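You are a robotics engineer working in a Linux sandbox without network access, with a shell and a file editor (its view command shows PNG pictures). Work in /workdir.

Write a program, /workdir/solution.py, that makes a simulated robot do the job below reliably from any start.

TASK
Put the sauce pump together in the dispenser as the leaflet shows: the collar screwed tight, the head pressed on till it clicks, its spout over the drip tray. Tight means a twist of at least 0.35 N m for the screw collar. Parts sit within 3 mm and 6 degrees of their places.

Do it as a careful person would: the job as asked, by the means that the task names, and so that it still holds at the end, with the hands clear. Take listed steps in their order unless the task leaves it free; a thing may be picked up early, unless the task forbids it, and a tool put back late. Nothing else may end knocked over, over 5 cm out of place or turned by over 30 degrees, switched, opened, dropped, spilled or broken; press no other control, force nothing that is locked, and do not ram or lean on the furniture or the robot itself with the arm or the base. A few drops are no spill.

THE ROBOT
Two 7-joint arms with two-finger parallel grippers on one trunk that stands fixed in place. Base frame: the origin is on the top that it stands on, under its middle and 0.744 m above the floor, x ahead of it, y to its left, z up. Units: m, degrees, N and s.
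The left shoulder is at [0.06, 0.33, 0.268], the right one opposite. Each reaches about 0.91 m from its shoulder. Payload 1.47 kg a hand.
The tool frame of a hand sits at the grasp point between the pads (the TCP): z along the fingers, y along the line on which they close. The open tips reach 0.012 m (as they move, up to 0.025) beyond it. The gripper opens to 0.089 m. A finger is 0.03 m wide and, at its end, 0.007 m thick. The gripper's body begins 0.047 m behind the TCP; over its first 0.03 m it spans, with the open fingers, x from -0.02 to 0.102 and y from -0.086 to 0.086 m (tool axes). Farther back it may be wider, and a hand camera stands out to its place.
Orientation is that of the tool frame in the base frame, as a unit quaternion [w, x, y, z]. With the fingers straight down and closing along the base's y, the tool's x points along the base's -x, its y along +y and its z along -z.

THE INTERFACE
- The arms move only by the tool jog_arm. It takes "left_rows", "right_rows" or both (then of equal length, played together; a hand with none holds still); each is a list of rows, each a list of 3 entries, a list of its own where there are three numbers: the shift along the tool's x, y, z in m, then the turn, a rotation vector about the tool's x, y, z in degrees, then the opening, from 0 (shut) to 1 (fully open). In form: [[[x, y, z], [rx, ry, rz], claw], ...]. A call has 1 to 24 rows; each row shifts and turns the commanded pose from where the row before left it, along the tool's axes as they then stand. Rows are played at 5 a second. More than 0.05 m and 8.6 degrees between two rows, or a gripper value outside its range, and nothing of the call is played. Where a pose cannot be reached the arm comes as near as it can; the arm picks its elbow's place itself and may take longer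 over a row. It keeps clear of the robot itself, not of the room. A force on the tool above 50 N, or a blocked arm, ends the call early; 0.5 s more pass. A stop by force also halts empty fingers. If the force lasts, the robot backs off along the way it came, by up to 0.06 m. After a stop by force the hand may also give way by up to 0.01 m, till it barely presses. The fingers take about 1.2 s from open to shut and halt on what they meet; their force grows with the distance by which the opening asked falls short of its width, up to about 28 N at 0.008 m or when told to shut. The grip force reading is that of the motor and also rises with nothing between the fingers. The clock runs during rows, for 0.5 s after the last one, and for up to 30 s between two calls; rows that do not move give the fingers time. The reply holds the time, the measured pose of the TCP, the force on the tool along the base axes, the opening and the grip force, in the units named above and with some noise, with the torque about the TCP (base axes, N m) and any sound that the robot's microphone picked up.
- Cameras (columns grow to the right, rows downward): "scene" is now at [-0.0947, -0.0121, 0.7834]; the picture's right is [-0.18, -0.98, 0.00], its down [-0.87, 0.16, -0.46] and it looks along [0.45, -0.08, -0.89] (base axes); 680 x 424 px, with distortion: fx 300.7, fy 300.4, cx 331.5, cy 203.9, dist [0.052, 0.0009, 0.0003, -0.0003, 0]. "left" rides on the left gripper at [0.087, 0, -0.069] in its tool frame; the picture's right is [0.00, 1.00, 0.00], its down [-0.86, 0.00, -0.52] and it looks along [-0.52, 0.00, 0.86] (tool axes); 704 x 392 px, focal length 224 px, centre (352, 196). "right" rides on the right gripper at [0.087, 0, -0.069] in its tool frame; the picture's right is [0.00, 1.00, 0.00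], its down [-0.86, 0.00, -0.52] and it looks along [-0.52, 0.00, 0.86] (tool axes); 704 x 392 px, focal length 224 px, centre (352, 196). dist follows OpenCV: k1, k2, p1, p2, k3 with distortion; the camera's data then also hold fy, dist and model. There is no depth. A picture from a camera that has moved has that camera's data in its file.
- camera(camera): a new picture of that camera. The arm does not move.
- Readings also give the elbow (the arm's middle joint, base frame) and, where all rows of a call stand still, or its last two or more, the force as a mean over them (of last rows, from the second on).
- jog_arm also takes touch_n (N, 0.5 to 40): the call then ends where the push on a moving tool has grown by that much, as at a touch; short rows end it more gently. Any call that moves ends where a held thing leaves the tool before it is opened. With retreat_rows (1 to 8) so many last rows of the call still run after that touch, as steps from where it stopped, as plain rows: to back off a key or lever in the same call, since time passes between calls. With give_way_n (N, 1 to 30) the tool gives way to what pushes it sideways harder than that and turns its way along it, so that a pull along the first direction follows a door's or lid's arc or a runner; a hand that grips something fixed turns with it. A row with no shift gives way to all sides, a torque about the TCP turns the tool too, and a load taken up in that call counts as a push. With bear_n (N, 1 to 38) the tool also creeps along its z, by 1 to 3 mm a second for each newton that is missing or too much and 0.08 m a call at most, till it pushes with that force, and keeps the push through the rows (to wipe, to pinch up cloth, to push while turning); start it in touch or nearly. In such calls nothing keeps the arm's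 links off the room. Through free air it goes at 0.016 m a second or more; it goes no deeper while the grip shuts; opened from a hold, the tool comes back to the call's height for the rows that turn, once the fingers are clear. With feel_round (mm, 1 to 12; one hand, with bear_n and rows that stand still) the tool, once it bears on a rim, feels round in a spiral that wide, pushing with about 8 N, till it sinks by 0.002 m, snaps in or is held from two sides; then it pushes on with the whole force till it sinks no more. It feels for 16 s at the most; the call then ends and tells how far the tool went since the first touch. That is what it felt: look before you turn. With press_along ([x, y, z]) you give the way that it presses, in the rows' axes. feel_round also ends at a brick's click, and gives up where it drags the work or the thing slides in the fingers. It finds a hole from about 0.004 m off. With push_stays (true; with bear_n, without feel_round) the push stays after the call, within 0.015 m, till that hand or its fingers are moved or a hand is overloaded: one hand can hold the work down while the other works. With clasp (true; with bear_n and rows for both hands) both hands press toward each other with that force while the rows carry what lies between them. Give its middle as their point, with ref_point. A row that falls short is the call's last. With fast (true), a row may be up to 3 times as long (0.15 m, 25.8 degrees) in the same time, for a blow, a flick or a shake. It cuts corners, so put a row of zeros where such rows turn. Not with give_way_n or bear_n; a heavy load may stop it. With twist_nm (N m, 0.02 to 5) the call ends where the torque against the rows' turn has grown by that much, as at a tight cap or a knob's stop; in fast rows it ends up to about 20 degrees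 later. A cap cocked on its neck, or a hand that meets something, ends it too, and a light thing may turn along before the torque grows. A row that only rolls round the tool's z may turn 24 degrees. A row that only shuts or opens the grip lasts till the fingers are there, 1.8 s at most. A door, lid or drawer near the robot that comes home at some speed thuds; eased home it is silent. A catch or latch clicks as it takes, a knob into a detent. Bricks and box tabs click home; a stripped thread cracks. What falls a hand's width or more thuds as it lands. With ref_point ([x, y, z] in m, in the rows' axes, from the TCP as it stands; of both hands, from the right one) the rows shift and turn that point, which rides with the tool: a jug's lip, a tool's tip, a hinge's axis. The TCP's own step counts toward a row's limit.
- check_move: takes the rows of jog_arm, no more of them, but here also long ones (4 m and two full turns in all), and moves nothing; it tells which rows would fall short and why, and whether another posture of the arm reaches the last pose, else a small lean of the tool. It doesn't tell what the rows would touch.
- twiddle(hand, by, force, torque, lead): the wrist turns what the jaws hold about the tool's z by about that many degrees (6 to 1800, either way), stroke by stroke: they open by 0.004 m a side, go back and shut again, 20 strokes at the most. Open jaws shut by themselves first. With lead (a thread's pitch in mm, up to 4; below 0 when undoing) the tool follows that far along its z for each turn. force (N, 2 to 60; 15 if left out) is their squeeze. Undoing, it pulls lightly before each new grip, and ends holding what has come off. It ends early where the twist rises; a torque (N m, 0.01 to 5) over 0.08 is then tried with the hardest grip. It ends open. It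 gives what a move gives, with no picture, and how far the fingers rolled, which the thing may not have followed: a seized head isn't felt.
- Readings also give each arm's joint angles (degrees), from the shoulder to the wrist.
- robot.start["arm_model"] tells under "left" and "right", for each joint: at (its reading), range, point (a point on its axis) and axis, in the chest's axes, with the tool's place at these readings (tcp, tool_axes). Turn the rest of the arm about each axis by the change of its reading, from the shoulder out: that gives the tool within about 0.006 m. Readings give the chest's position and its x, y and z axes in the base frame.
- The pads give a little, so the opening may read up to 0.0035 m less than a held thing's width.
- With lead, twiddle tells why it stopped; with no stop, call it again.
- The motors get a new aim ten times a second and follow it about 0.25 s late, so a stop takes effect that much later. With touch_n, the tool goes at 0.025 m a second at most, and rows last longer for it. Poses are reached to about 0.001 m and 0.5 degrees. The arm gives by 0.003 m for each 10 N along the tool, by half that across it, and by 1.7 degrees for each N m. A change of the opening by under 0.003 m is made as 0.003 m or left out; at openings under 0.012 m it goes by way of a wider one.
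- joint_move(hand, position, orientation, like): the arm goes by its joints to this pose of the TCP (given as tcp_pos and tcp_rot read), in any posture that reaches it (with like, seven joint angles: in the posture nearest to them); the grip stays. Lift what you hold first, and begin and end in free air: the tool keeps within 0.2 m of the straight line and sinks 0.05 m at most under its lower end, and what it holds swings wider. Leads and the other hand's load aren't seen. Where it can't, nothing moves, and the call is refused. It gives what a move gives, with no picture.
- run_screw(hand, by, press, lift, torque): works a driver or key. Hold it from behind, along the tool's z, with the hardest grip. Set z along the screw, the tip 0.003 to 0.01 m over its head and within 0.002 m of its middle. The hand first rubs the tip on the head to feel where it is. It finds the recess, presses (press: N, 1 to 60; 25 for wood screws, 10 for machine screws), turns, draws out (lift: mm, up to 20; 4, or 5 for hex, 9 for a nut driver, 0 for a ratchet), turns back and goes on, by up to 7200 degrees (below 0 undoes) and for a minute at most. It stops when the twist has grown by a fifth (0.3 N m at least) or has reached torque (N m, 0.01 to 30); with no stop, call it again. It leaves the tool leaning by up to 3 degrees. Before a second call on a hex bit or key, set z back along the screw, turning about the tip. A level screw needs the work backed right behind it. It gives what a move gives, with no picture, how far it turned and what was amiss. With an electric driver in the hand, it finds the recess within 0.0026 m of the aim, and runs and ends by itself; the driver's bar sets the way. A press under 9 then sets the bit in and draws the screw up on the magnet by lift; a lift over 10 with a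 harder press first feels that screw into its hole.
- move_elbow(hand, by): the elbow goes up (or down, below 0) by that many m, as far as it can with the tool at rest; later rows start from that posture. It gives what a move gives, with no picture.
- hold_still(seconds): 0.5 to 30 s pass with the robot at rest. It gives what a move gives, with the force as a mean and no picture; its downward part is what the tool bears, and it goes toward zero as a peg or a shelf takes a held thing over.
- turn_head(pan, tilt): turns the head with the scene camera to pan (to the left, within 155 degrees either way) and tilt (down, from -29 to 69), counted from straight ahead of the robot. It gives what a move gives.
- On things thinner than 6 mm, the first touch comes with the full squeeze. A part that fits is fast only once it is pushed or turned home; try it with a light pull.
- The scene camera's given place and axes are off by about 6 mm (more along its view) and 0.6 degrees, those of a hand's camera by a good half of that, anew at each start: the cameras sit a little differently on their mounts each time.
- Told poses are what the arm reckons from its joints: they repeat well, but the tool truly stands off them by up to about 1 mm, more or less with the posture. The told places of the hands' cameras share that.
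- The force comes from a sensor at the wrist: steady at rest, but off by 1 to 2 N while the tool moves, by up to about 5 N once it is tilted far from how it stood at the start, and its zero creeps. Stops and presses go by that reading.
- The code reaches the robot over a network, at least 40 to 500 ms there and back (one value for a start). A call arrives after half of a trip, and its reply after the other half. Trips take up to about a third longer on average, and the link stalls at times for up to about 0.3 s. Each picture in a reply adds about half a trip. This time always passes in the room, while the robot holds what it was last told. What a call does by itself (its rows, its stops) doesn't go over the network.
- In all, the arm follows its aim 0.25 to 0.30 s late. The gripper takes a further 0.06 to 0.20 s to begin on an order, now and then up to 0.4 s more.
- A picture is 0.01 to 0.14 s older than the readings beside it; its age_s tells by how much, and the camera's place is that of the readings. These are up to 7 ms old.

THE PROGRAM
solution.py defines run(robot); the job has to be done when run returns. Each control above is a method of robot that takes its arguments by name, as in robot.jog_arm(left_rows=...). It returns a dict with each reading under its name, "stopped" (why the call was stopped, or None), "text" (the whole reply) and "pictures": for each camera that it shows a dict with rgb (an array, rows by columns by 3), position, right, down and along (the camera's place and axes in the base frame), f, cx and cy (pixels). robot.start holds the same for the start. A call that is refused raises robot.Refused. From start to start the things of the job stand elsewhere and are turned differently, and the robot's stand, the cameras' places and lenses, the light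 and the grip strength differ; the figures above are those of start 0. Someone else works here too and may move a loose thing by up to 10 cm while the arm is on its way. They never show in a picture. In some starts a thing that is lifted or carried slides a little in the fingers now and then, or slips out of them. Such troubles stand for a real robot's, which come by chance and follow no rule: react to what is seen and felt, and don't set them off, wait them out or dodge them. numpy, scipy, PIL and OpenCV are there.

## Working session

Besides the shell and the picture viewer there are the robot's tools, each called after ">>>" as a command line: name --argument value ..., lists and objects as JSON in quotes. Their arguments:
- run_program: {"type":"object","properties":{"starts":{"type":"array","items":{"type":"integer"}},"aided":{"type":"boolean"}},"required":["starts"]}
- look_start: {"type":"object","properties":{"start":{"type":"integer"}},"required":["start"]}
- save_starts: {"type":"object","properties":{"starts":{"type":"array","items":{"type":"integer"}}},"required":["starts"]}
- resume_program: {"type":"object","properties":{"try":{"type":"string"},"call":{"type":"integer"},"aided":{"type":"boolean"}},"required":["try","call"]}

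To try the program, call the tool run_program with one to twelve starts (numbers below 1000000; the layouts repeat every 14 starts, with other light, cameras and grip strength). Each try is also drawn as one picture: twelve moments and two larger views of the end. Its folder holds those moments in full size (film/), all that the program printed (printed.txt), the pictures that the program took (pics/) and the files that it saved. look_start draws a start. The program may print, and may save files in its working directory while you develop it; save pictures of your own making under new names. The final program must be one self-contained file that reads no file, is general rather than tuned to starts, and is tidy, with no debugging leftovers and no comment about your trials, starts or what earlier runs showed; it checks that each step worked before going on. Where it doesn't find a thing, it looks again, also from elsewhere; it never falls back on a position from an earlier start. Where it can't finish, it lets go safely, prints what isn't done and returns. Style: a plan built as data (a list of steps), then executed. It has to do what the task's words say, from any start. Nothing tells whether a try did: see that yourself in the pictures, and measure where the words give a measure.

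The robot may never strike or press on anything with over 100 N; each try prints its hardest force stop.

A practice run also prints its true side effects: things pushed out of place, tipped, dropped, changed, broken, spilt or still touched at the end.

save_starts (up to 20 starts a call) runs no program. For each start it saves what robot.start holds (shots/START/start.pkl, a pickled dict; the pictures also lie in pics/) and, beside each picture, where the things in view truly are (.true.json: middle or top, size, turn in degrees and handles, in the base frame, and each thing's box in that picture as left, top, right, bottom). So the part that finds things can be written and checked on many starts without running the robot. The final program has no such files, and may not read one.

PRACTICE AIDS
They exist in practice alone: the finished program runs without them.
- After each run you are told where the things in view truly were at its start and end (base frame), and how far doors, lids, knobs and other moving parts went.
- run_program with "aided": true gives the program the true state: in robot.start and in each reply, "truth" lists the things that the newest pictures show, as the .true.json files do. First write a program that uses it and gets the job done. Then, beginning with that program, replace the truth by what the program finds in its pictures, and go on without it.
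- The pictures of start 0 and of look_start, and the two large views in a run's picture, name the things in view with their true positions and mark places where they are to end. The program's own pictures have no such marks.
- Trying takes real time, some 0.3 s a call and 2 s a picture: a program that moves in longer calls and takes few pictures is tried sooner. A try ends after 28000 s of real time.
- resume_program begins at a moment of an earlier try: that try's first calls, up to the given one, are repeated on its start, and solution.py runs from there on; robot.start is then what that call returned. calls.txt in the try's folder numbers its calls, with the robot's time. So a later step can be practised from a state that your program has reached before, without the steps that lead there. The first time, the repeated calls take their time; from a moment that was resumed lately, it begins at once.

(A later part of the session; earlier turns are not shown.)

```bash
cd /workdir && ls -la . src dev && cat src/00_head.py src/10_geometry.py src/20_shapes.py
```

```text
.:
total 44
drwxr-xr-x  9 agent agent 4096 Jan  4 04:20 .
drwxr-xr-x 22 root  root  4096 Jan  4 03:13 ..
drwxr-xr-x  3 agent agent 4096 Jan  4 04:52 dev
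drwxr-xr-x  2 agent agent 4096 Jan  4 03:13 pics
drwxr-xr-x 13 agent agent 4096 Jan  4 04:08 runs
drwxr-xr-x 36 agent agent 4096 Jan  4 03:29 shots
-rw-r--r--  1 agent agent 1488 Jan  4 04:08 solution.py
drwxr-xr-x  2 agent agent 4096 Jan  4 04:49 src
drwxr-xr-x  3 agent agent 4096 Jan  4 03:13 start0
drwxr-xr-x  2 agent agent 4096 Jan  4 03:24 v

dev:
total 172
drwxr-xr-x 3 agent agent  4096 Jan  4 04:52 .
drwxr-xr-x 9 agent agent  4096 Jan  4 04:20 ..
drwxr-xr-x 2 agent agent  4096 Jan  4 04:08 __pycache__
-rw-r--r-- 1 agent agent  2797 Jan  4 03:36 ba.py
-rw-r--r-- 1 agent agent  2225 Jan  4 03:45 base.py
-rw-r--r-- 1 agent agent  3024 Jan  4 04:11 body.py
-rw-r--r-- 1 agent agent   643 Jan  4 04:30 build.py
-rw-r--r-- 1 agent agent  2148 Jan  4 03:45 exp.py
-rw-r--r-- 1 agent agent  1106 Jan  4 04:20 fing.py
-rw-r--r-- 1 agent agent  1445 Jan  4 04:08 kin.py
-rw-r--r-- 1 agent agent  5634 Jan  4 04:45 layouts_raw.pkl
-rw-r--r-- 1 agent agent  1849 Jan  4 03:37 m1.py
-rw-r--r-- 1 agent agent   696 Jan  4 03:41 m2.py
-rw-r--r-- 1 agent agent  2777 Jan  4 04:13 m3.py
-rw-r--r-- 1 agent agent  3087 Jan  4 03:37 meas.py
-rw-r--r-- 1 agent agent   608 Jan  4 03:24 mont.py
-rw-r--r-- 1 agent agent  1401 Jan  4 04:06 ortho.py
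-rw-r--r-- 1 agent agent   449 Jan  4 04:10 ortho_p.py
-rw-r--r-- 1 agent agent 55588 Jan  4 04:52 sol.py
-rw-r--r-- 1 agent agent   721 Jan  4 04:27 t1.py
-rw-r--r-- 1 agent agent  1126 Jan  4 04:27 t2.py
-rw-r--r-- 1 agent agent   832 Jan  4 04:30 t3.py
-rw-r--r-- 1 agent agent   786 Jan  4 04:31 t4.py
-rw-r--r-- 1 agent agent  1747 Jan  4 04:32 t5.py
-rw-r--r-- 1 agent agent   989 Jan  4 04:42 t6.py
-rw-r--r-- 1 agent agent   800 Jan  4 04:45 t7.py
-rw-r--r-- 1 agent agent  1528 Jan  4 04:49 t8.py
-rw-r--r-- 1 agent agent   881 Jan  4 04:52 t9.py
-rw-r--r-- 1 agent agent  3989 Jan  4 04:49 tools.py

src:
total 80
drwxr-xr-x 2 agent agent  4096 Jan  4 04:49 .
drwxr-xr-x 9 agent agent  4096 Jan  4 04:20 ..
-rw-r--r-- 1 agent agent   835 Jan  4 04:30 00_head.py
-rw-r--r-- 1 agent agent  6464 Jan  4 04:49 10_geometry.py
-rw-r--r-- 1 agent agent  3283 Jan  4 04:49 20_shapes.py
-rw-r--r-- 1 agent agent 11705 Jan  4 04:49 30_vision.py
-rw-r--r-- 1 agent agent  8536 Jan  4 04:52 40_body.py
-rw-r--r-- 1 agent agent  4582 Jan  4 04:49 50_room.py
-rw-r--r-- 1 agent agent 11850 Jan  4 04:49 60_motion.py
-rw-r--r-- 1 agent agent  8319 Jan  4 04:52 70_errands.py
"""Puts the sauce pump together in its dispenser, in the order of the leaflet.

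The scene camera finds the dispenser and the furniture.  The hand cameras, calibrated
on their own fingers, find the parts and check every step.  Each part is fetched by
the arm and with the grasp that keep clear of everything both where it lies and at
the dispenser.  Lengths are in m, angles in degrees, poses are 4 x 4 matrices.
"""
import itertools
from dataclasses import dataclass, replace
from functools import cached_property, lru_cache

import cv2
import numpy as np
from scipy.sparse.csgraph import dijkstra
from scipy.spatial import ConvexHull
from scipy.spatial.transform import Rotation


class Setback(Exception):
    """Something did not work this time and may be tried again."""


class Impasse(Exception):
    """The job cannot go on."""
# ---------------------------------------------------------------- geometry

X, Y, Z = np.eye(3)


def unit(vectors):
    return vectors / (np.linalg.norm(vectors, axis=-1, keepdims=True) + 1e-12)


def shift(offset):
    """The pose, or stack of poses, that shifts by offset."""
    offset = np.asarray(offset, float)
    pose = np.tile(np.eye(4), offset.shape[:-1] + (1, 1))
    pose[..., :3, 3] = offset
    return pose


def turn(axis, degrees):
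    """The pose, or stack of poses, that turns about an axis through the origin."""
    angle = np.radians(degrees)[..., None, None]
    skew = np.zeros((4, 4))
    skew[:3, :3] = np.cross(np.eye(3), axis)
    return np.eye(4) + np.sin(angle) * skew + (1 - np.cos(angle)) * (skew @ skew)


def frame(rotation, origin):
    pose = shift(origin)
    pose[:3, :3] = rotation
    return pose


def twist(step):
    """The pose for a shift and a rotation vector in radians."""
    return frame(Rotation.from_rotvec(step[3:]).as_matrix(), step[:3])


def carry(pose, points):
    return points @ np.swapaxes(pose[..., :3, :3], -1, -2) + pose[..., None, :3, 3]


def wrap(degrees):
    return (degrees + 180) % 360 - 180


def heading(vector):
    return np.degrees(np.arctan2(vector[..., 1], vector[..., 0]))


def lean(pose):
    """How far the z axis of a pose is from upright."""
    return np.degrees(np.arccos(np.clip(pose[2, 2], -1, 1)))


def span(low, high, step):
    return np.linspace(low, high, int(round((high - low) / step)) + 1)


def grid(*axes):
    return np.stack(np.meshgrid(*axes, indexing="ij"), -1).reshape(-1, len(axes)).astype(float)


def patch(reach, step):
    """Level offsets that fill a square."""
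    side = span(-reach, reach, step)
    return grid(side, side, [0])


inverse = np.linalg.inv
DOWN = turn(Y, 180)


class Solid:
    """A convex body of one colour."""

    def __init__(self, corners, colour, spacing):
        hull = ConvexHull(corners)
        self.corners, self.colour = corners, colour
        self.planes = np.unique(hull.equations.round(6), axis=0)
        self.middle = (corners.min(0) + corners.max(0)) / 2
        self.radius = np.linalg.norm(corners - self.middle, axis=1).max()
        samples = []
        for face, neighbours in enumerate(hull.neighbors):
            for opposite, other in enumerate(neighbours):
                normals = hull.equations[[face, other], :3]
                if other > face and normals[0] @ normals[1] < 0.9999:
                    a, b = corners[np.delete(hull.simplices[face], opposite)]
                    count = int(np.ceil(np.linalg.norm(b - a) / spacing))
                    samples += [(a + (b - a) * (k + 0.5) / count, unit(b - a), *normals)
                                for k in range(count)]
        self.edges = np.array(samples).transpose(1, 0, 2)
        self.skin = np.vstack([corners, self.edges[0]])

    def distance(self, points):
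        return (points @ self.planes[:, :3].T + self.planes[:, 3]).max(-1)

    def outline(self, eye):
        """Points and tangents of the creases and of the silhouette."""
        points, along, one, other = self.edges
        sight = eye - points
        facing = ((one * sight).sum(1) > 0).astype(int) + ((other * sight).sum(1) > 0)
        crease = (one * other).sum(1) < 0.6
        keep = (facing == 1) | (crease & (facing == 2))
        tangents = np.where(crease[:, None], along, unit(np.cross(one + other, sight)))
        return points[keep], tangents[keep]

    def hides(self, points, eye):
        outside = points @ self.planes[:, :3].T + self.planes[:, 3] + 3e-4
        rate = (eye - points) @ self.planes[:, :3].T
        crossing = -outside / np.where(abs(rate) < 1e-12, 1e-12, rate)
        enter = np.where(rate < 0, crossing, 0).max(1)
        leave = np.where(rate >= 0, crossing, 1).min(1)
        return np.maximum(enter, 0) < np.minimum(leave, 1)


def box(xs, ys, zs, colour=None, spacing=0.008):
    return Solid(grid(xs, ys, zs), colour, spacing)


def circle(z, radius, count=32):
    angle = np.arange(count) * 2 * np.pi / count
    return np.c_[radius * np.cos(angle), radius * np.sin(angle), np.full(count, z)]


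def drum(profile, colour=None, pose=np.eye(4), count=24):
    """A solid of revolution from (height, radius) pairs."""
    rings = [circle(z, radius / np.cos(np.pi / count), count) for z, radius in profile]
    size = max(radius for _, radius in profile)
    return Solid(carry(pose, np.vstack(rings)), colour, max(0.002, size * 7 / count))


@dataclass(frozen=True, eq=False)
class Shape:
    """Convex solids, and the rims of the holes in them."""
    name: str
    solids: tuple
    rims: tuple = ()

    @cached_property
    def corners(self):
        return np.vstack([solid.corners for solid in self.solids])

    @cached_property
    def height(self):
        return self.corners[:, 2].max()

    def hides(self, points, eye):
        return np.any([solid.hides(points, eye) for solid in self.solids], axis=0)

    def outline(self, eye):
        pieces = [solid.outline(eye) for solid in self.solids]
        pieces += [(points, unit(np.cross(Z, points))) for points in self.rims]
        points, tangents = (np.vstack(column) for column in zip(*pieces))
        seen = ~self.hides(points, eye)
        return points[seen], tangents[seen]


@dataclass(eq=False)
class Thing:
    shape: Shape
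    pose: np.ndarray

    @property
    def middle(self):
        return self.pose[:3, 3] + self.pose[:3, 2] * self.shape.height / 2

    @property
    def corners(self):
        return carry(self.pose, self.shape.corners)

    def moved(self, motion):
        return Thing(self.shape, motion @ self.pose)

    def local(self, points):
        return (points - self.pose[:3, 3]) @ self.pose[:3, :3]

    def outline(self, eye):
        points, tangents = self.shape.outline(self.local(eye))
        return carry(self.pose, points), tangents @ self.pose[:3, :3].T

    def hides(self, points, eye):
        return self.shape.hides(self.local(points), self.local(eye))

    def distance(self, points, horizon=0.12):
        """Distance of points from the thing, told no farther than the horizon."""
        local = self.local(points)
        distance = np.full(points.shape[:-1], horizon)
        for solid in self.shape.solids:
            near = ((local - solid.middle) ** 2).sum(-1) < (solid.radius + horizon) ** 2
            distance[near] = np.minimum(distance[near], solid.distance(local[near]))
        return distance
# ---------------------------------------------------------------- what the things look like

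WHITE, STEEL, BLACK, GREEN, FLOOR = range(1, 6)


def rod(start, end, radius, colour):
    run = np.subtract(end, start)
    pose = shift(start) @ turn(Y, 90 - np.degrees(np.arctan2(run[2], run[0])))
    return drum([(0, radius), (np.linalg.norm(run), radius)], colour, pose, 12)


BARREL = Shape("barrel", (
    drum([(0, .0068), (.022, .0068)], WHITE),
    drum([(.022, .0068), (.033, .0154), (.094, .0154)], WHITE),
    drum([(.094, .0194), (.107, .0194)], WHITE)), (circle(.107, .0125),))
BALL = Shape("ball", (
    drum([(.007 * (1 - np.cos(a)), .007 * np.sin(a)) for a in np.radians(span(4, 176, 21.5))],
         STEEL, count=16),))
SPRING = Shape("spring", (drum([(0, .0108), (.042, .0108)], STEEL),))
PLUNGER = Shape("plunger", (
    drum([(0, .0115), (.015, .0115)], WHITE),
    drum([(.015, .006), (.055, .006)], STEEL),
    drum([(.055, .0048), (.0645, .0048), (.0655, .004)], STEEL, count=16)))
COLLAR = Shape("collar", (drum([(0, .0253), (.028, .0253)], BLACK, count=32),), (circle(.028, .007),))
RING = Shape("portion ring", (drum([(0, .0123), (.014, .0123)], GREEN),), (circle(.014, .007),))
HEAD = Shape("head", (
    drum([(0, .0152), (.0197, .0152)], WHITE),
    drum([(.0197, .0179), (.0265, .0179), (.029, .016)], GREEN),
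    rod((.014, 0, .014), (.076, 0, .017), .004, WHITE),
    rod((.076, 0, .017), (.083, 0, .004), .004, WHITE)))

DISPENSER = Shape("dispenser", (
    box((-.07, .125), (-.075, .075), (-.003, 0), FLOOR),
    box((.062, .118), (-.048, .048), (0, .0064), FLOOR),
    drum([(0, .055), (.09, .055)], count=48),
    drum([(.09, .0565), (.0945, .0565)], count=48),
    drum([(.0945, .02), (.11, .02)])), (circle(.11, .0162),))
DEPTH, LENGTH = (-.465, .385), (-.65, .65)  # the counter that the dispenser is screwed to
SCREWS = grid((-.06, .1155), (-.0655, .0655), [0])
STAND = Shape("drying stand", (
    box((-.104, .104), (-.0315, .0315), (0, .006), FLOOR),
    drum([(.006, .0195), (.062, .0195)], pose=shift(-.075 * X)),
    drum([(.006, .006), (.016, .006)], count=12),
    drum([(.006, .006), (.016, .006)], pose=shift(.07 * X), count=12)))
CARD = np.array([(x, y, z) for x in (-.21, .21) for y, z in ((-.0965, 0), (.038, .265))])
LEAFLET = Shape("leaflet", (Solid(np.vstack([CARD, CARD + .001 * Y]), None, .012),))
TENT = Shape("leaflet with its prop", (
    Solid(np.vstack([CARD, grid((-.21, .21), [.0965], [0])]), None, .02),))
FOOTPLATE = Shape("footplate", (box((-.075, .075), (-.075, .075), (-.012, .004)),
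                                drum([(0, .065), (.016, .065)])))

FULL_OPENING = 0.0887


def fingertip(width):
    """How far the fingertips reach beyond the TCP at an opening."""
    return np.sqrt(0.055 ** 2 - (width / 2 - 0.0087) ** 2) - 0.030


@lru_cache(maxsize=None)
def fingers(width):
    """The two finger plates with their pads, in the tool frame."""
    tip, solids = fingertip(width), []
    for side in (1, -1):
        face, seam, back = side * (width / 2 + np.array([0.0003, 0.002, 0.008]))
        solids += [box((-.015, .015), (seam, back), (tip - .04, tip), spacing=0.002),
                   box((-.014, .014), (face, seam), (tip - .039, tip - .001), spacing=0.002)]
    return Shape("fingers", tuple(solids))
```

```bash
cd /workdir && cat src/30_vision.py src/40_body.py
```

```text
# ---------------------------------------------------------------- pictures and edges

BINS = 12
IN_PLACE = np.zeros((1, 3))
MOUNT_SLACK = np.r_[[0.005] * 3, np.radians([0.4] * 3)]


def slack(x=0.0, y=0.0, z=0.0, rx=0.0, ry=0.0, rz=0.0):
    """How far a pose may be off, along and about three axes."""
    return np.r_[x, y, z, np.radians([rx, ry, rz])] + 1e-6


@dataclass(eq=False)
class Mount:
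    """Where a camera sits on what carries it."""
    pose: np.ndarray


def told_pose(picture):
    axes = np.transpose([picture[key] for key in ("right", "down", "along")])
    return frame(Rotation.from_matrix(axes).as_matrix(), picture["position"])


class View:
    """A picture without distortion, its camera, and the balls of the robot that block it."""

    def __init__(self, picture, carrier, mount, balls, width=None):
        self.carrier, self.mount, self.balls, self.width = carrier, mount, balls, width
        self.focal = np.array([picture["f"], picture.get("fy", picture["f"])])
        self.centre = np.array([picture["cx"], picture["cy"]]) - 0.5
        self.rgb = np.asarray(picture["rgb"], np.uint8)
        self.field = np.full(self.rgb.shape[:2], 255, np.uint8)
        if "dist" in picture:
            lens = np.vstack([np.c_[np.diag(self.focal), self.centre], Z]), np.array(picture["dist"])
            self.rgb, self.field = cv2.undistort(self.rgb, *lens), cv2.undistort(self.field, *lens)
        if width is not None:
            self.field[int(0.87 * len(self.field)):] = 0  # the gripper's own body
        self.size = np.array(self.rgb.shape[1::-1])

    @property
    def pose(self):
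        return self.carrier @ self.mount.pose

    @property
    def eye(self):
        return self.pose[:3, 3]

    def project(self, points):
        local = (points - self.eye) @ self.pose[:3, :3]
        return local[..., :2] / np.maximum(local[..., 2:], 1e-4) * self.focal + self.centre

    def on_level(self, pixels, z):
        """Where the rays through pixels meet a level plane."""
        rays = np.c_[(pixels - self.centre) / self.focal, np.ones(len(pixels))] @ self.pose[:3, :3].T
        return self.eye + rays * (z - self.eye[2]) / np.minimum(rays[:, 2:], -1e-3)

    def index(self, points):
        """Row and column of the pixels that show points."""
        pixels = np.clip(np.rint(self.project(points)), 0, self.size - 1).astype(int)
        return pixels[..., 1], pixels[..., 0]

    def paint(self, canvas, points, value):
        """Fills the convex outline of those points that lie before the camera."""
        points = points[(points - self.eye) @ self.pose[:3, 2] > 0.005]
        if len(points):
            hull = cv2.convexHull(np.rint(self.project(points) * 8).astype(np.int32))
            cv2.fillConvexPoly(canvas, hull, value, shift=3)

    @cached_property
    def range(self):
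        """For each pixel, how far the view is free of the robot."""
        free = np.full(self.rgb.shape[:2], 9.0, np.float32)
        sight, radii = self.balls[:, :3] - self.eye, self.balls[:, 3]
        distance = np.linalg.norm(sight, axis=1)
        for k in np.argsort(-distance):
            if sight[k] @ self.pose[:3, 2] > 1.1 * radii[k]:
                across = unit(np.cross(sight[k], self.pose[:3, 1]))
                axes = np.array([across, np.cross(unit(sight[k]), across), Z])
                radius = radii[k] / np.sqrt(1 - (radii[k] / distance[k]) ** 2)
                self.paint(free, self.balls[k, :3] + circle(0, radius, 12) @ axes, distance[k])
        return free * (cv2.erode(self.field, np.ones((7, 7)), borderValue=0) == 255)

    def shows(self, points):
        return np.linalg.norm(points - self.eye, axis=-1) < self.range[self.index(points)]

    @cached_property
    def tone(self):
        return cv2.GaussianBlur(np.sqrt(self.rgb.astype(np.float32) / 255), (0, 0), 0.6)

    @cached_property
    def edginess(self):
        """For each direction and pixel, how clear an edge runs there (0 to 255)."""
        du = cv2.Scharr(self.tone, -1, 1, 0, scale=1 / 32)
        dv = cv2.Scharr(self.tone, -1, 0, 1, scale=1 / 32)
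        uu, uv, vv = ((a * b).sum(2) for a, b in ((du, du), (du, dv), (dv, dv)))
        total = uu + vv
        floor = 0.02 ** 2 + 0.15 * cv2.dilate(total, np.ones((3, 3)))
        layers = []
        for angle in np.arange(BINS) * np.pi / BINS:
            cos, sin = float(np.cos(angle)), float(np.sin(angle))
            across = cos * cos * uu + 2 * cos * sin * uv + sin * sin * vv
            layers.append((255 * across / (across + 5 * (total - across) + floor)).clip(0, 255))
        return np.array(layers).astype(np.uint8)

    def outline(self, thing, screens=()):
        """The thing's edge points that no screen hides, and their normals in the picture."""
        points, tangents = thing.outline(self.eye)
        for screen in screens:
            seen = ~screen.hides(points, self.eye)
            points, tangents = points[seen], tangents[seen]
        along = unit(self.project(points + 1e-4 * tangents) - self.project(points))
        return points, np.c_[-along[:, 1], along[:, 0]]

    def silhouette(self, thing):
        """The points where the thing ends in the picture, and their outward normals."""
        points, normals = self.outline(thing)
        beyond = self.eye + 2 * (points - self.eye)
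        aside = 0.0015 * normals @ self.pose[:3, :2].T
        ahead, behind = (thing.hides(beyond + side * aside, self.eye) for side in (1, -1))
        return points[ahead != behind], (normals * np.where(ahead, -1, 1)[:, None])[ahead != behind]

    def step_across(self, image, points, outward, depth):
        """How much greater an image is just inside silhouette points than just outside."""
        pixels = self.project(points).astype(np.float32)
        inner, outer = (cv2.remap(image, pixels + (side * outward).astype(np.float32), None,
                                  cv2.INTER_LINEAR) for side in (-depth, depth))
        return inner - outer

    def nearest_edges(self, points, normals, reach):
        """Distance in pixels along the normals to the best edge nearby, and its weight."""
        steps = span(-reach - 1, reach + 1, 0.25)
        line = (self.project(points)[:, None] + steps[:, None] * normals[:, None]).astype(np.float32)
        tones = cv2.remap(self.tone, line[..., 0], line[..., 1], cv2.INTER_CUBIC,
                          borderMode=cv2.BORDER_REPLICATE)
        slope = np.linalg.norm(tones[:, 4:] - tones[:, :-4], axis=2)
        before, here, after, steps = slope[:, :-2], slope[:, 1:-1], slope[:, 2:], steps[3:-3]
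        peaks = np.where((here >= before) & (here > after), here, 0)
        best = np.arange(len(points)), np.argmax(peaks * np.exp(-0.5 * (steps / reach) ** 2), 1)
        bend = np.minimum(before[best] - 2 * here[best] + after[best], -1e-9)
        offset = steps[best[1]] + np.clip(0.125 * (before[best] - after[best]) / bend, -0.2, 0.2)
        return offset, np.clip(peaks[best] / 0.08, 0, 1)


def support(thing, views, offsets=IN_PLACE, screens=()):
    """How well the pictures' edges bear out the thing, shifted by each offset (0 to 1)."""
    found, asked = np.zeros(len(offsets)), np.full(len(offsets), 1e-6)
    for view in views:
        points, normals = view.outline(thing, screens)
        bins = np.rint(heading(normals) * BINS / 180).astype(int) % BINS
        points = points + offsets[:, None]
        rows, columns = view.index(points)
        shown = np.linalg.norm(points - view.eye, axis=-1) < view.range[rows, columns]
        found += (view.edginess[bins, rows, columns] * shown).sum(1) / 255
        asked += shown.sum(1) + 0.25 * (~shown).sum(1)
    return found / asked


def pallor(thing, views, offsets=IN_PLACE):
    """How well the thing, shifted by each offset, stands out pale from its surroundings."""
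    found, asked = np.zeros(len(offsets)), np.full(len(offsets), 1e-6)
    for view in views:
        points, outward = view.silhouette(thing)
        points = points + offsets[:, None]
        step = view.step_across(np.log(view.tone[..., 2] + 0.1), points, outward, 2)
        shown = view.shows(points)
        found += (np.clip(step / 0.2, -1, 1) * shown).sum(1)
        asked += shown.sum(1) + 0.25 * (~shown).sum(1)
    return found / asked


def search(candidates, views, offsets, measure=support):
    """The candidate and offset that measure best, and that measure."""
    scores = np.array([measure(thing, views, offsets) for thing in candidates])
    which, where = np.unravel_index(scores.argmax(), scores.shape)
    return candidates[which].moved(shift(offsets[where])), scores.max()


def align(thing, views, leeway, axes=np.eye(3), screens=(), calibrate=False,
          reaches=(3, 2, 2, 1.5, 1.5)):
    """Fits the thing's pose to the edges in the views, within a leeway along the given axes.

    With calibrate, the views' common mount is fitted too, also to the fingers that they show.
    """
    thing = replace(thing)
    stiffness = np.r_[leeway, MOUNT_SLACK if calibrate else slack()] ** -2.0
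    gone = np.zeros(12)
    for reach in reaches:
        slopes, offsets, weights = [np.zeros((0, 12))], [[]], [[]]
        for view in views:
            points, normals = view.outline(thing, screens)
            shown = view.shows(points)
            sights = [(points[shown], normals[shown], 1)]
            if calibrate:
                sights.append((*finger_edges(view), 0))
            for points, normals, free in sights:
                if len(points):
                    offset, weight = view.nearest_edges(points, normals, reach)
                    local = (points - view.eye) @ view.pose[:3, :3]
                    pull = normals * view.focal / local[:, 2:]
                    pull = np.c_[pull, -(pull * local[:, :2]).sum(1) / local[:, 2]]
                    push = free * pull @ view.pose[:3, :3].T
                    slopes.append(np.c_[push @ axes, np.cross(points - thing.middle, push) @ axes,
                                        -pull, -np.cross(local, pull)])
                    offsets.append(offset)
                    weights.append(weight ** 2)
        slopes, offsets, weights = (np.concatenate(rows) for rows in (slopes, offsets, weights))
        step = np.zeros(12)
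        for scale in (reach, reach / 2, reach / 3, reach / 4):
            trust = weights / (1 + ((offsets - slopes @ step) / scale) ** 2)
            step = np.linalg.solve(slopes.T * trust @ slopes + np.diag(stiffness),
                                   slopes.T * trust @ offsets - stiffness * gone)
        gone += step
        pivot = frame(axes, thing.middle)
        thing.pose = pivot @ twist(step[:6]) @ inverse(pivot) @ thing.pose
        if calibrate:
            views[0].mount.pose = views[0].mount.pose @ twist(step[6:])
    return thing


def finger_edges(view):
    """The points and normals where a hand camera sees its own fingertips against the scene."""
    own = Thing(fingers(view.width), view.carrier)
    points, outward = view.silhouette(own)
    local = own.local(points)
    depth = np.where(abs(local[:, 1]) > view.width / 2 + 0.004, 0.015, 0.03)
    keep = local[:, 2] > fingertip(view.width) - depth
    return points[keep], outward[keep]


def centre_on_fingers(view):
    """Shifts a hand camera's mount roughly into place: where its dark fingers show best."""
    points, outward = finger_edges(view)
    offsets = grid(*[span(-0.012, 0.012, 0.0008)] * 3)
    points = points - (offsets @ view.pose[:3, :3].T)[:, None]
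    step = view.step_across(np.log(view.tone.max(2) + 0.05), points, outward, 1.5)
    view.mount.pose = view.mount.pose @ shift(offsets[np.clip(step, -0.4, 0.4).sum(1).argmin()])
    vars(view).pop("range", None)
# ---------------------------------------------------------------- the robot's body

# Capsules in mm.  Links: (link, end, end, radius) of the right arm stretched upward.
LINKS = (
    (0, (0, 0, 10), (0, 0, 150), 48), (0, (-50, 0, 45), (-85, 0, 45), 25),
    (1, (0, 0, 160), (0, -8, 240), 47), (1, (0, -22, 268), (0, 35, 268), 52),
    (2, (0, 78, 268), (0, 78, 375), 48), (2, (0, 60, 385), (0, 0, 390), 48),
    (2, (0, 0, 400), (0, 0, 450), 46), (3, (0, 0, 450), (52, 30, 550), 46),
    (3, (52, 35, 561), (52, -15, 561), 46), (4, (52, -58, 561), (0, -50, 615), 44),
    (4, (-15, -50, 630), (-25, 5, 640), 46), (4, (-25, 0, 640), (-25, 0, 745), 46),
    (5, (-25, -10, 760), (-25, -55, 820), 32), (5, (-25, -55, 830), (-25, -50, 903), 38),
    (6, (-25, -20, 903), (-25, 20, 903), 44), (6, (-25, 0, 903), (-101, 0, 905), 45),
    (6, (-101, 0, 895), (-101, 0, 965), 44))
# The gripper with its camera, in the tool frame.
GRIPPER = (
    ((0, 0, -170), (0, 0, -150), 40), ((0, 48, -165), (0, 48, -165), 12),
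    ((0, -48, -165), (0, -48, -165), 12), ((0, -14, -125), (0, 14, -125), 40),
    ((0, -22, -92), (0, 22, -92), 31), ((0, -30, -67), (0, 30, -67), 23),
    ((-36, 0, -92), (-36, 0, -108), 20), ((88, -4, -80), (88, 4, -80), 19),
    ((35, 0, -122), (80, 0, -87), 9))
MAST = (((0, 0, 10), (0, 0, 65), 50), ((35, 0, 120), (-70, 0, 120), 35),
        ((-10, 0, 130), (-150, 0, 740), 25))
HEAD_BALL = (-0.14, 0, 0.78, 0.12)
TOOL = 7
LINK_MARGIN, GRIPPER_MARGIN, FINGER_MARGIN = 0.012, 0.006, 0.0005
ELBOW_SWINGS = (0, -30, 30, -60, 60)


def capsule(one, other, radius):
    """Balls (x, y, z, radius in m) that fill a capsule given in mm."""
    count = int(np.ceil(np.linalg.norm(np.subtract(one, other)) / (0.8 * radius))) + 1
    return np.c_[np.linspace(one, other, count), np.full(count, radius)] / 1000


def finger_balls(width):
    """Balls that fill both fingers and their linkage, in the tool frame."""
    y, z = 500 * width, 1000 * fingertip(width)
    plate = grid(np.linspace(-11, 11, 4), [y + 4], np.linspace(z - 36, z - 4, 5), [4]) / 1000
    back = grid((-6, 6), [y + 8], (z - 24, z - 33), [7]) / 1000
    knuckles = np.linspace((0, y + 12, z - 48, 14), (0, y + 30, z - 78, 14), 4) / 1000
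    one = np.vstack([plate, back, knuckles, (0, y / 2000 + 0.035, -0.08, 0.014)])
    return np.vstack([one, one * (1, -1, 1, 1)])


def filling(shape):
    """Balls that fill a part, in its own frame."""
    balls = []
    for solid in shape.solids:
        low, high = solid.corners.min(0), solid.corners.max(0)
        radius = (high - low).min() / 2
        counts = np.ceil((high - low) / radius - 1.01).astype(int)
        balls.append(grid(*map(np.linspace, low + radius, high - radius, counts), [radius]))
    return np.vstack(balls)


def gaps(balls, others):
    """For each ball, the gap to the nearest of the others."""
    a, b = balls[..., :3].astype(np.float32), others[..., :3].astype(np.float32)
    square = a @ np.swapaxes(-2 * b, -1, -2)
    square += (a * a).sum(-1)[..., None] + 1e-6
    square += (b * b).sum(-1)[..., None, :]
    distance = np.sqrt(square, out=square)
    distance -= others[..., None, :, 3]
    return distance.min(-1) - balls[..., 3]


MAST_BALLS = np.vstack([capsule(*entry) for entry in MAST])
GRIPPER_BALLS = np.vstack([capsule(*entry) for entry in GRIPPER])


class Arm:
    """Kinematics and bulk of one arm.  Postures are rows of seven joint angles."""

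    def __init__(self, model, chest):
        self.limits = np.array(model["range"], float)
        self.axes, self.points, undo = [], [], np.eye(4)
        for axis, point, angle in zip(unit(np.array(model["axis"])), model["point"] + chest,
                                      model["at"]):
            self.axes.append(undo[:3, :3] @ axis)
            self.points.append(carry(undo, point[None])[0])
            undo = undo @ shift(point) @ turn(axis, -angle) @ shift(-point)
        self.axes, self.points = np.array(self.axes), np.array(self.points)
        axes = Rotation.from_matrix(np.transpose(model["tool_axes"])).as_matrix()
        self.stretched = undo @ frame(axes, model["tcp"] + chest)
        self.base = self.points[0] * (1, 1, 0)
        mirror = (1, -np.sign(self.base[1]), 1, 1)
        capsules = [capsule(*entry[1:]) * mirror + np.r_[self.base, 0] for entry in LINKS]
        self.link_balls = np.vstack(capsules)
        self.link_of = np.repeat([entry[0] for entry in LINKS], [len(c) for c in capsules])
        self.column = capsule((0, 0, 10), (0, 0, 280), 52) + np.r_[self.base, 0]

    def frames(self, postures):
        """How each link has moved from the stretched posture; last, the tool's pose."""
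        frames = [np.broadcast_to(np.eye(4), postures.shape[:-1] + (4, 4))]
        for joint, (axis, point) in enumerate(zip(self.axes, self.points)):
            motion = turn(axis, postures[..., joint])
            motion[..., :3, 3] = point - motion[..., :3, :3] @ point
            frames.append(frames[-1] @ motion)
        frames[TOOL] = frames[TOOL] @ self.stretched
        return np.stack(frames, -3)

    def tool(self, postures):
        return self.frames(postures)[..., TOOL, :, :]

    def balls(self, postures, width, load=np.zeros((0, 4))):
        """The arm's balls in each posture, and each ball's link and safety margin."""
        groups = (self.link_balls, GRIPPER_BALLS, finger_balls(width), load)
        balls = np.vstack(groups)
        links = np.r_[self.link_of, [TOOL] * (len(balls) - len(self.link_of))]
        margins = np.repeat((LINK_MARGIN, GRIPPER_MARGIN, FINGER_MARGIN, 0), list(map(len, groups)))
        frames = self.frames(postures)
        placed = np.tile(balls, postures.shape[:-1] + (1, 1))
        for link in range(1, TOOL + 1):
            placed[..., links == link, :3] = carry(frames[..., link, :, :], balls[links == link, :3])
        return placed, links, margins

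    def solve(self, goals, postures, freedom=np.ones(7), rounds=8):
        """Postures near the given ones that put the tool at the goals, and which are usable."""
        for _ in range(rounds):
            frames = self.frames(postures)
            tool, rotations = frames[:, TOOL], frames[:, :TOOL, :3, :3]
            axes = np.einsum("njab,jb->nja", rotations, self.axes)
            points = np.einsum("njab,jb->nja", rotations, self.points) + frames[:, :TOOL, :3, 3]
            slope = np.concatenate([np.cross(axes, tool[:, None, :3, 3] - points), 0.2 * axes], 2)
            slope *= freedom[:, None]
            turned = Rotation.from_matrix(goals[:, :3, :3] @ tool[:, :3, :3].transpose(0, 2, 1))
            error = np.c_[goals[:, :3, 3] - tool[:, :3, 3], 0.2 * turned.as_rotvec()]
            miss = np.linalg.norm(error, axis=1)
            damping = (1e-5 + 0.1 * miss ** 2)[:, None, None] * np.eye(6)
            step = slope @ np.linalg.solve(slope.transpose(0, 2, 1) @ slope + damping, error[..., None])
            postures = postures + np.degrees(step[..., 0]) * freedom
        return postures, miss < 5e-4

    def postures(self, goals, swings=ELBOW_SWINGS):
        """Elbow-up postures for the goals, one for each swing, and the goal each one is for."""
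        which = np.repeat(np.arange(len(goals)), len(swings))
        goals, swing = goals[which], np.tile(swings, len(goals))
        wrist = goals[:, :3, 3] - 0.2465 * goals[:, :3, 2] - self.base
        reach, way = np.hypot(wrist[:, 0], wrist[:, 1]), self.axes[0, 2]
        shoulder = np.interp(reach, (0.15, 0.7), (-45, 45))
        elbow = np.interp(reach, (0.15, 0.7), (150, 55))
        seeds = np.c_[way * (heading(wrist) + swing), shoulder, -way * swing, elbow, 0 * swing,
                      180 - shoulder - elbow, 0 * swing]
        roll = heading((inverse(self.tool(seeds)) @ goals)[:, :3, 0])
        seeds[:, 6] = roll * (self.axes[6] @ self.stretched[:3, 2])
        postures, reached = self.solve(goals, seeds, np.array([1, 1, 0.05, 1, 1, 1, 1]), 16)
        postures = wrap(postures)
        usable = reached & np.isfinite(self.strain(postures))
        return postures[usable], which[usable]

    def strain(self, postures):
        """The cost of awkward postures; infinite near a joint's end, stretched or wrist-locked."""
        room = np.minimum(postures - self.limits[:, 0], self.limits[:, 1] - postures).min(-1)
        room = np.minimum.reduce([room - 14, postures[..., 3] - 30, abs(postures[..., 5]) - 10])
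        cost = np.exp(-np.maximum(room, 0) / 12) + (abs(postures[..., [2, 4]]).sum(-1) / 120) ** 2
        return np.where(room > 0, cost, np.inf)
```

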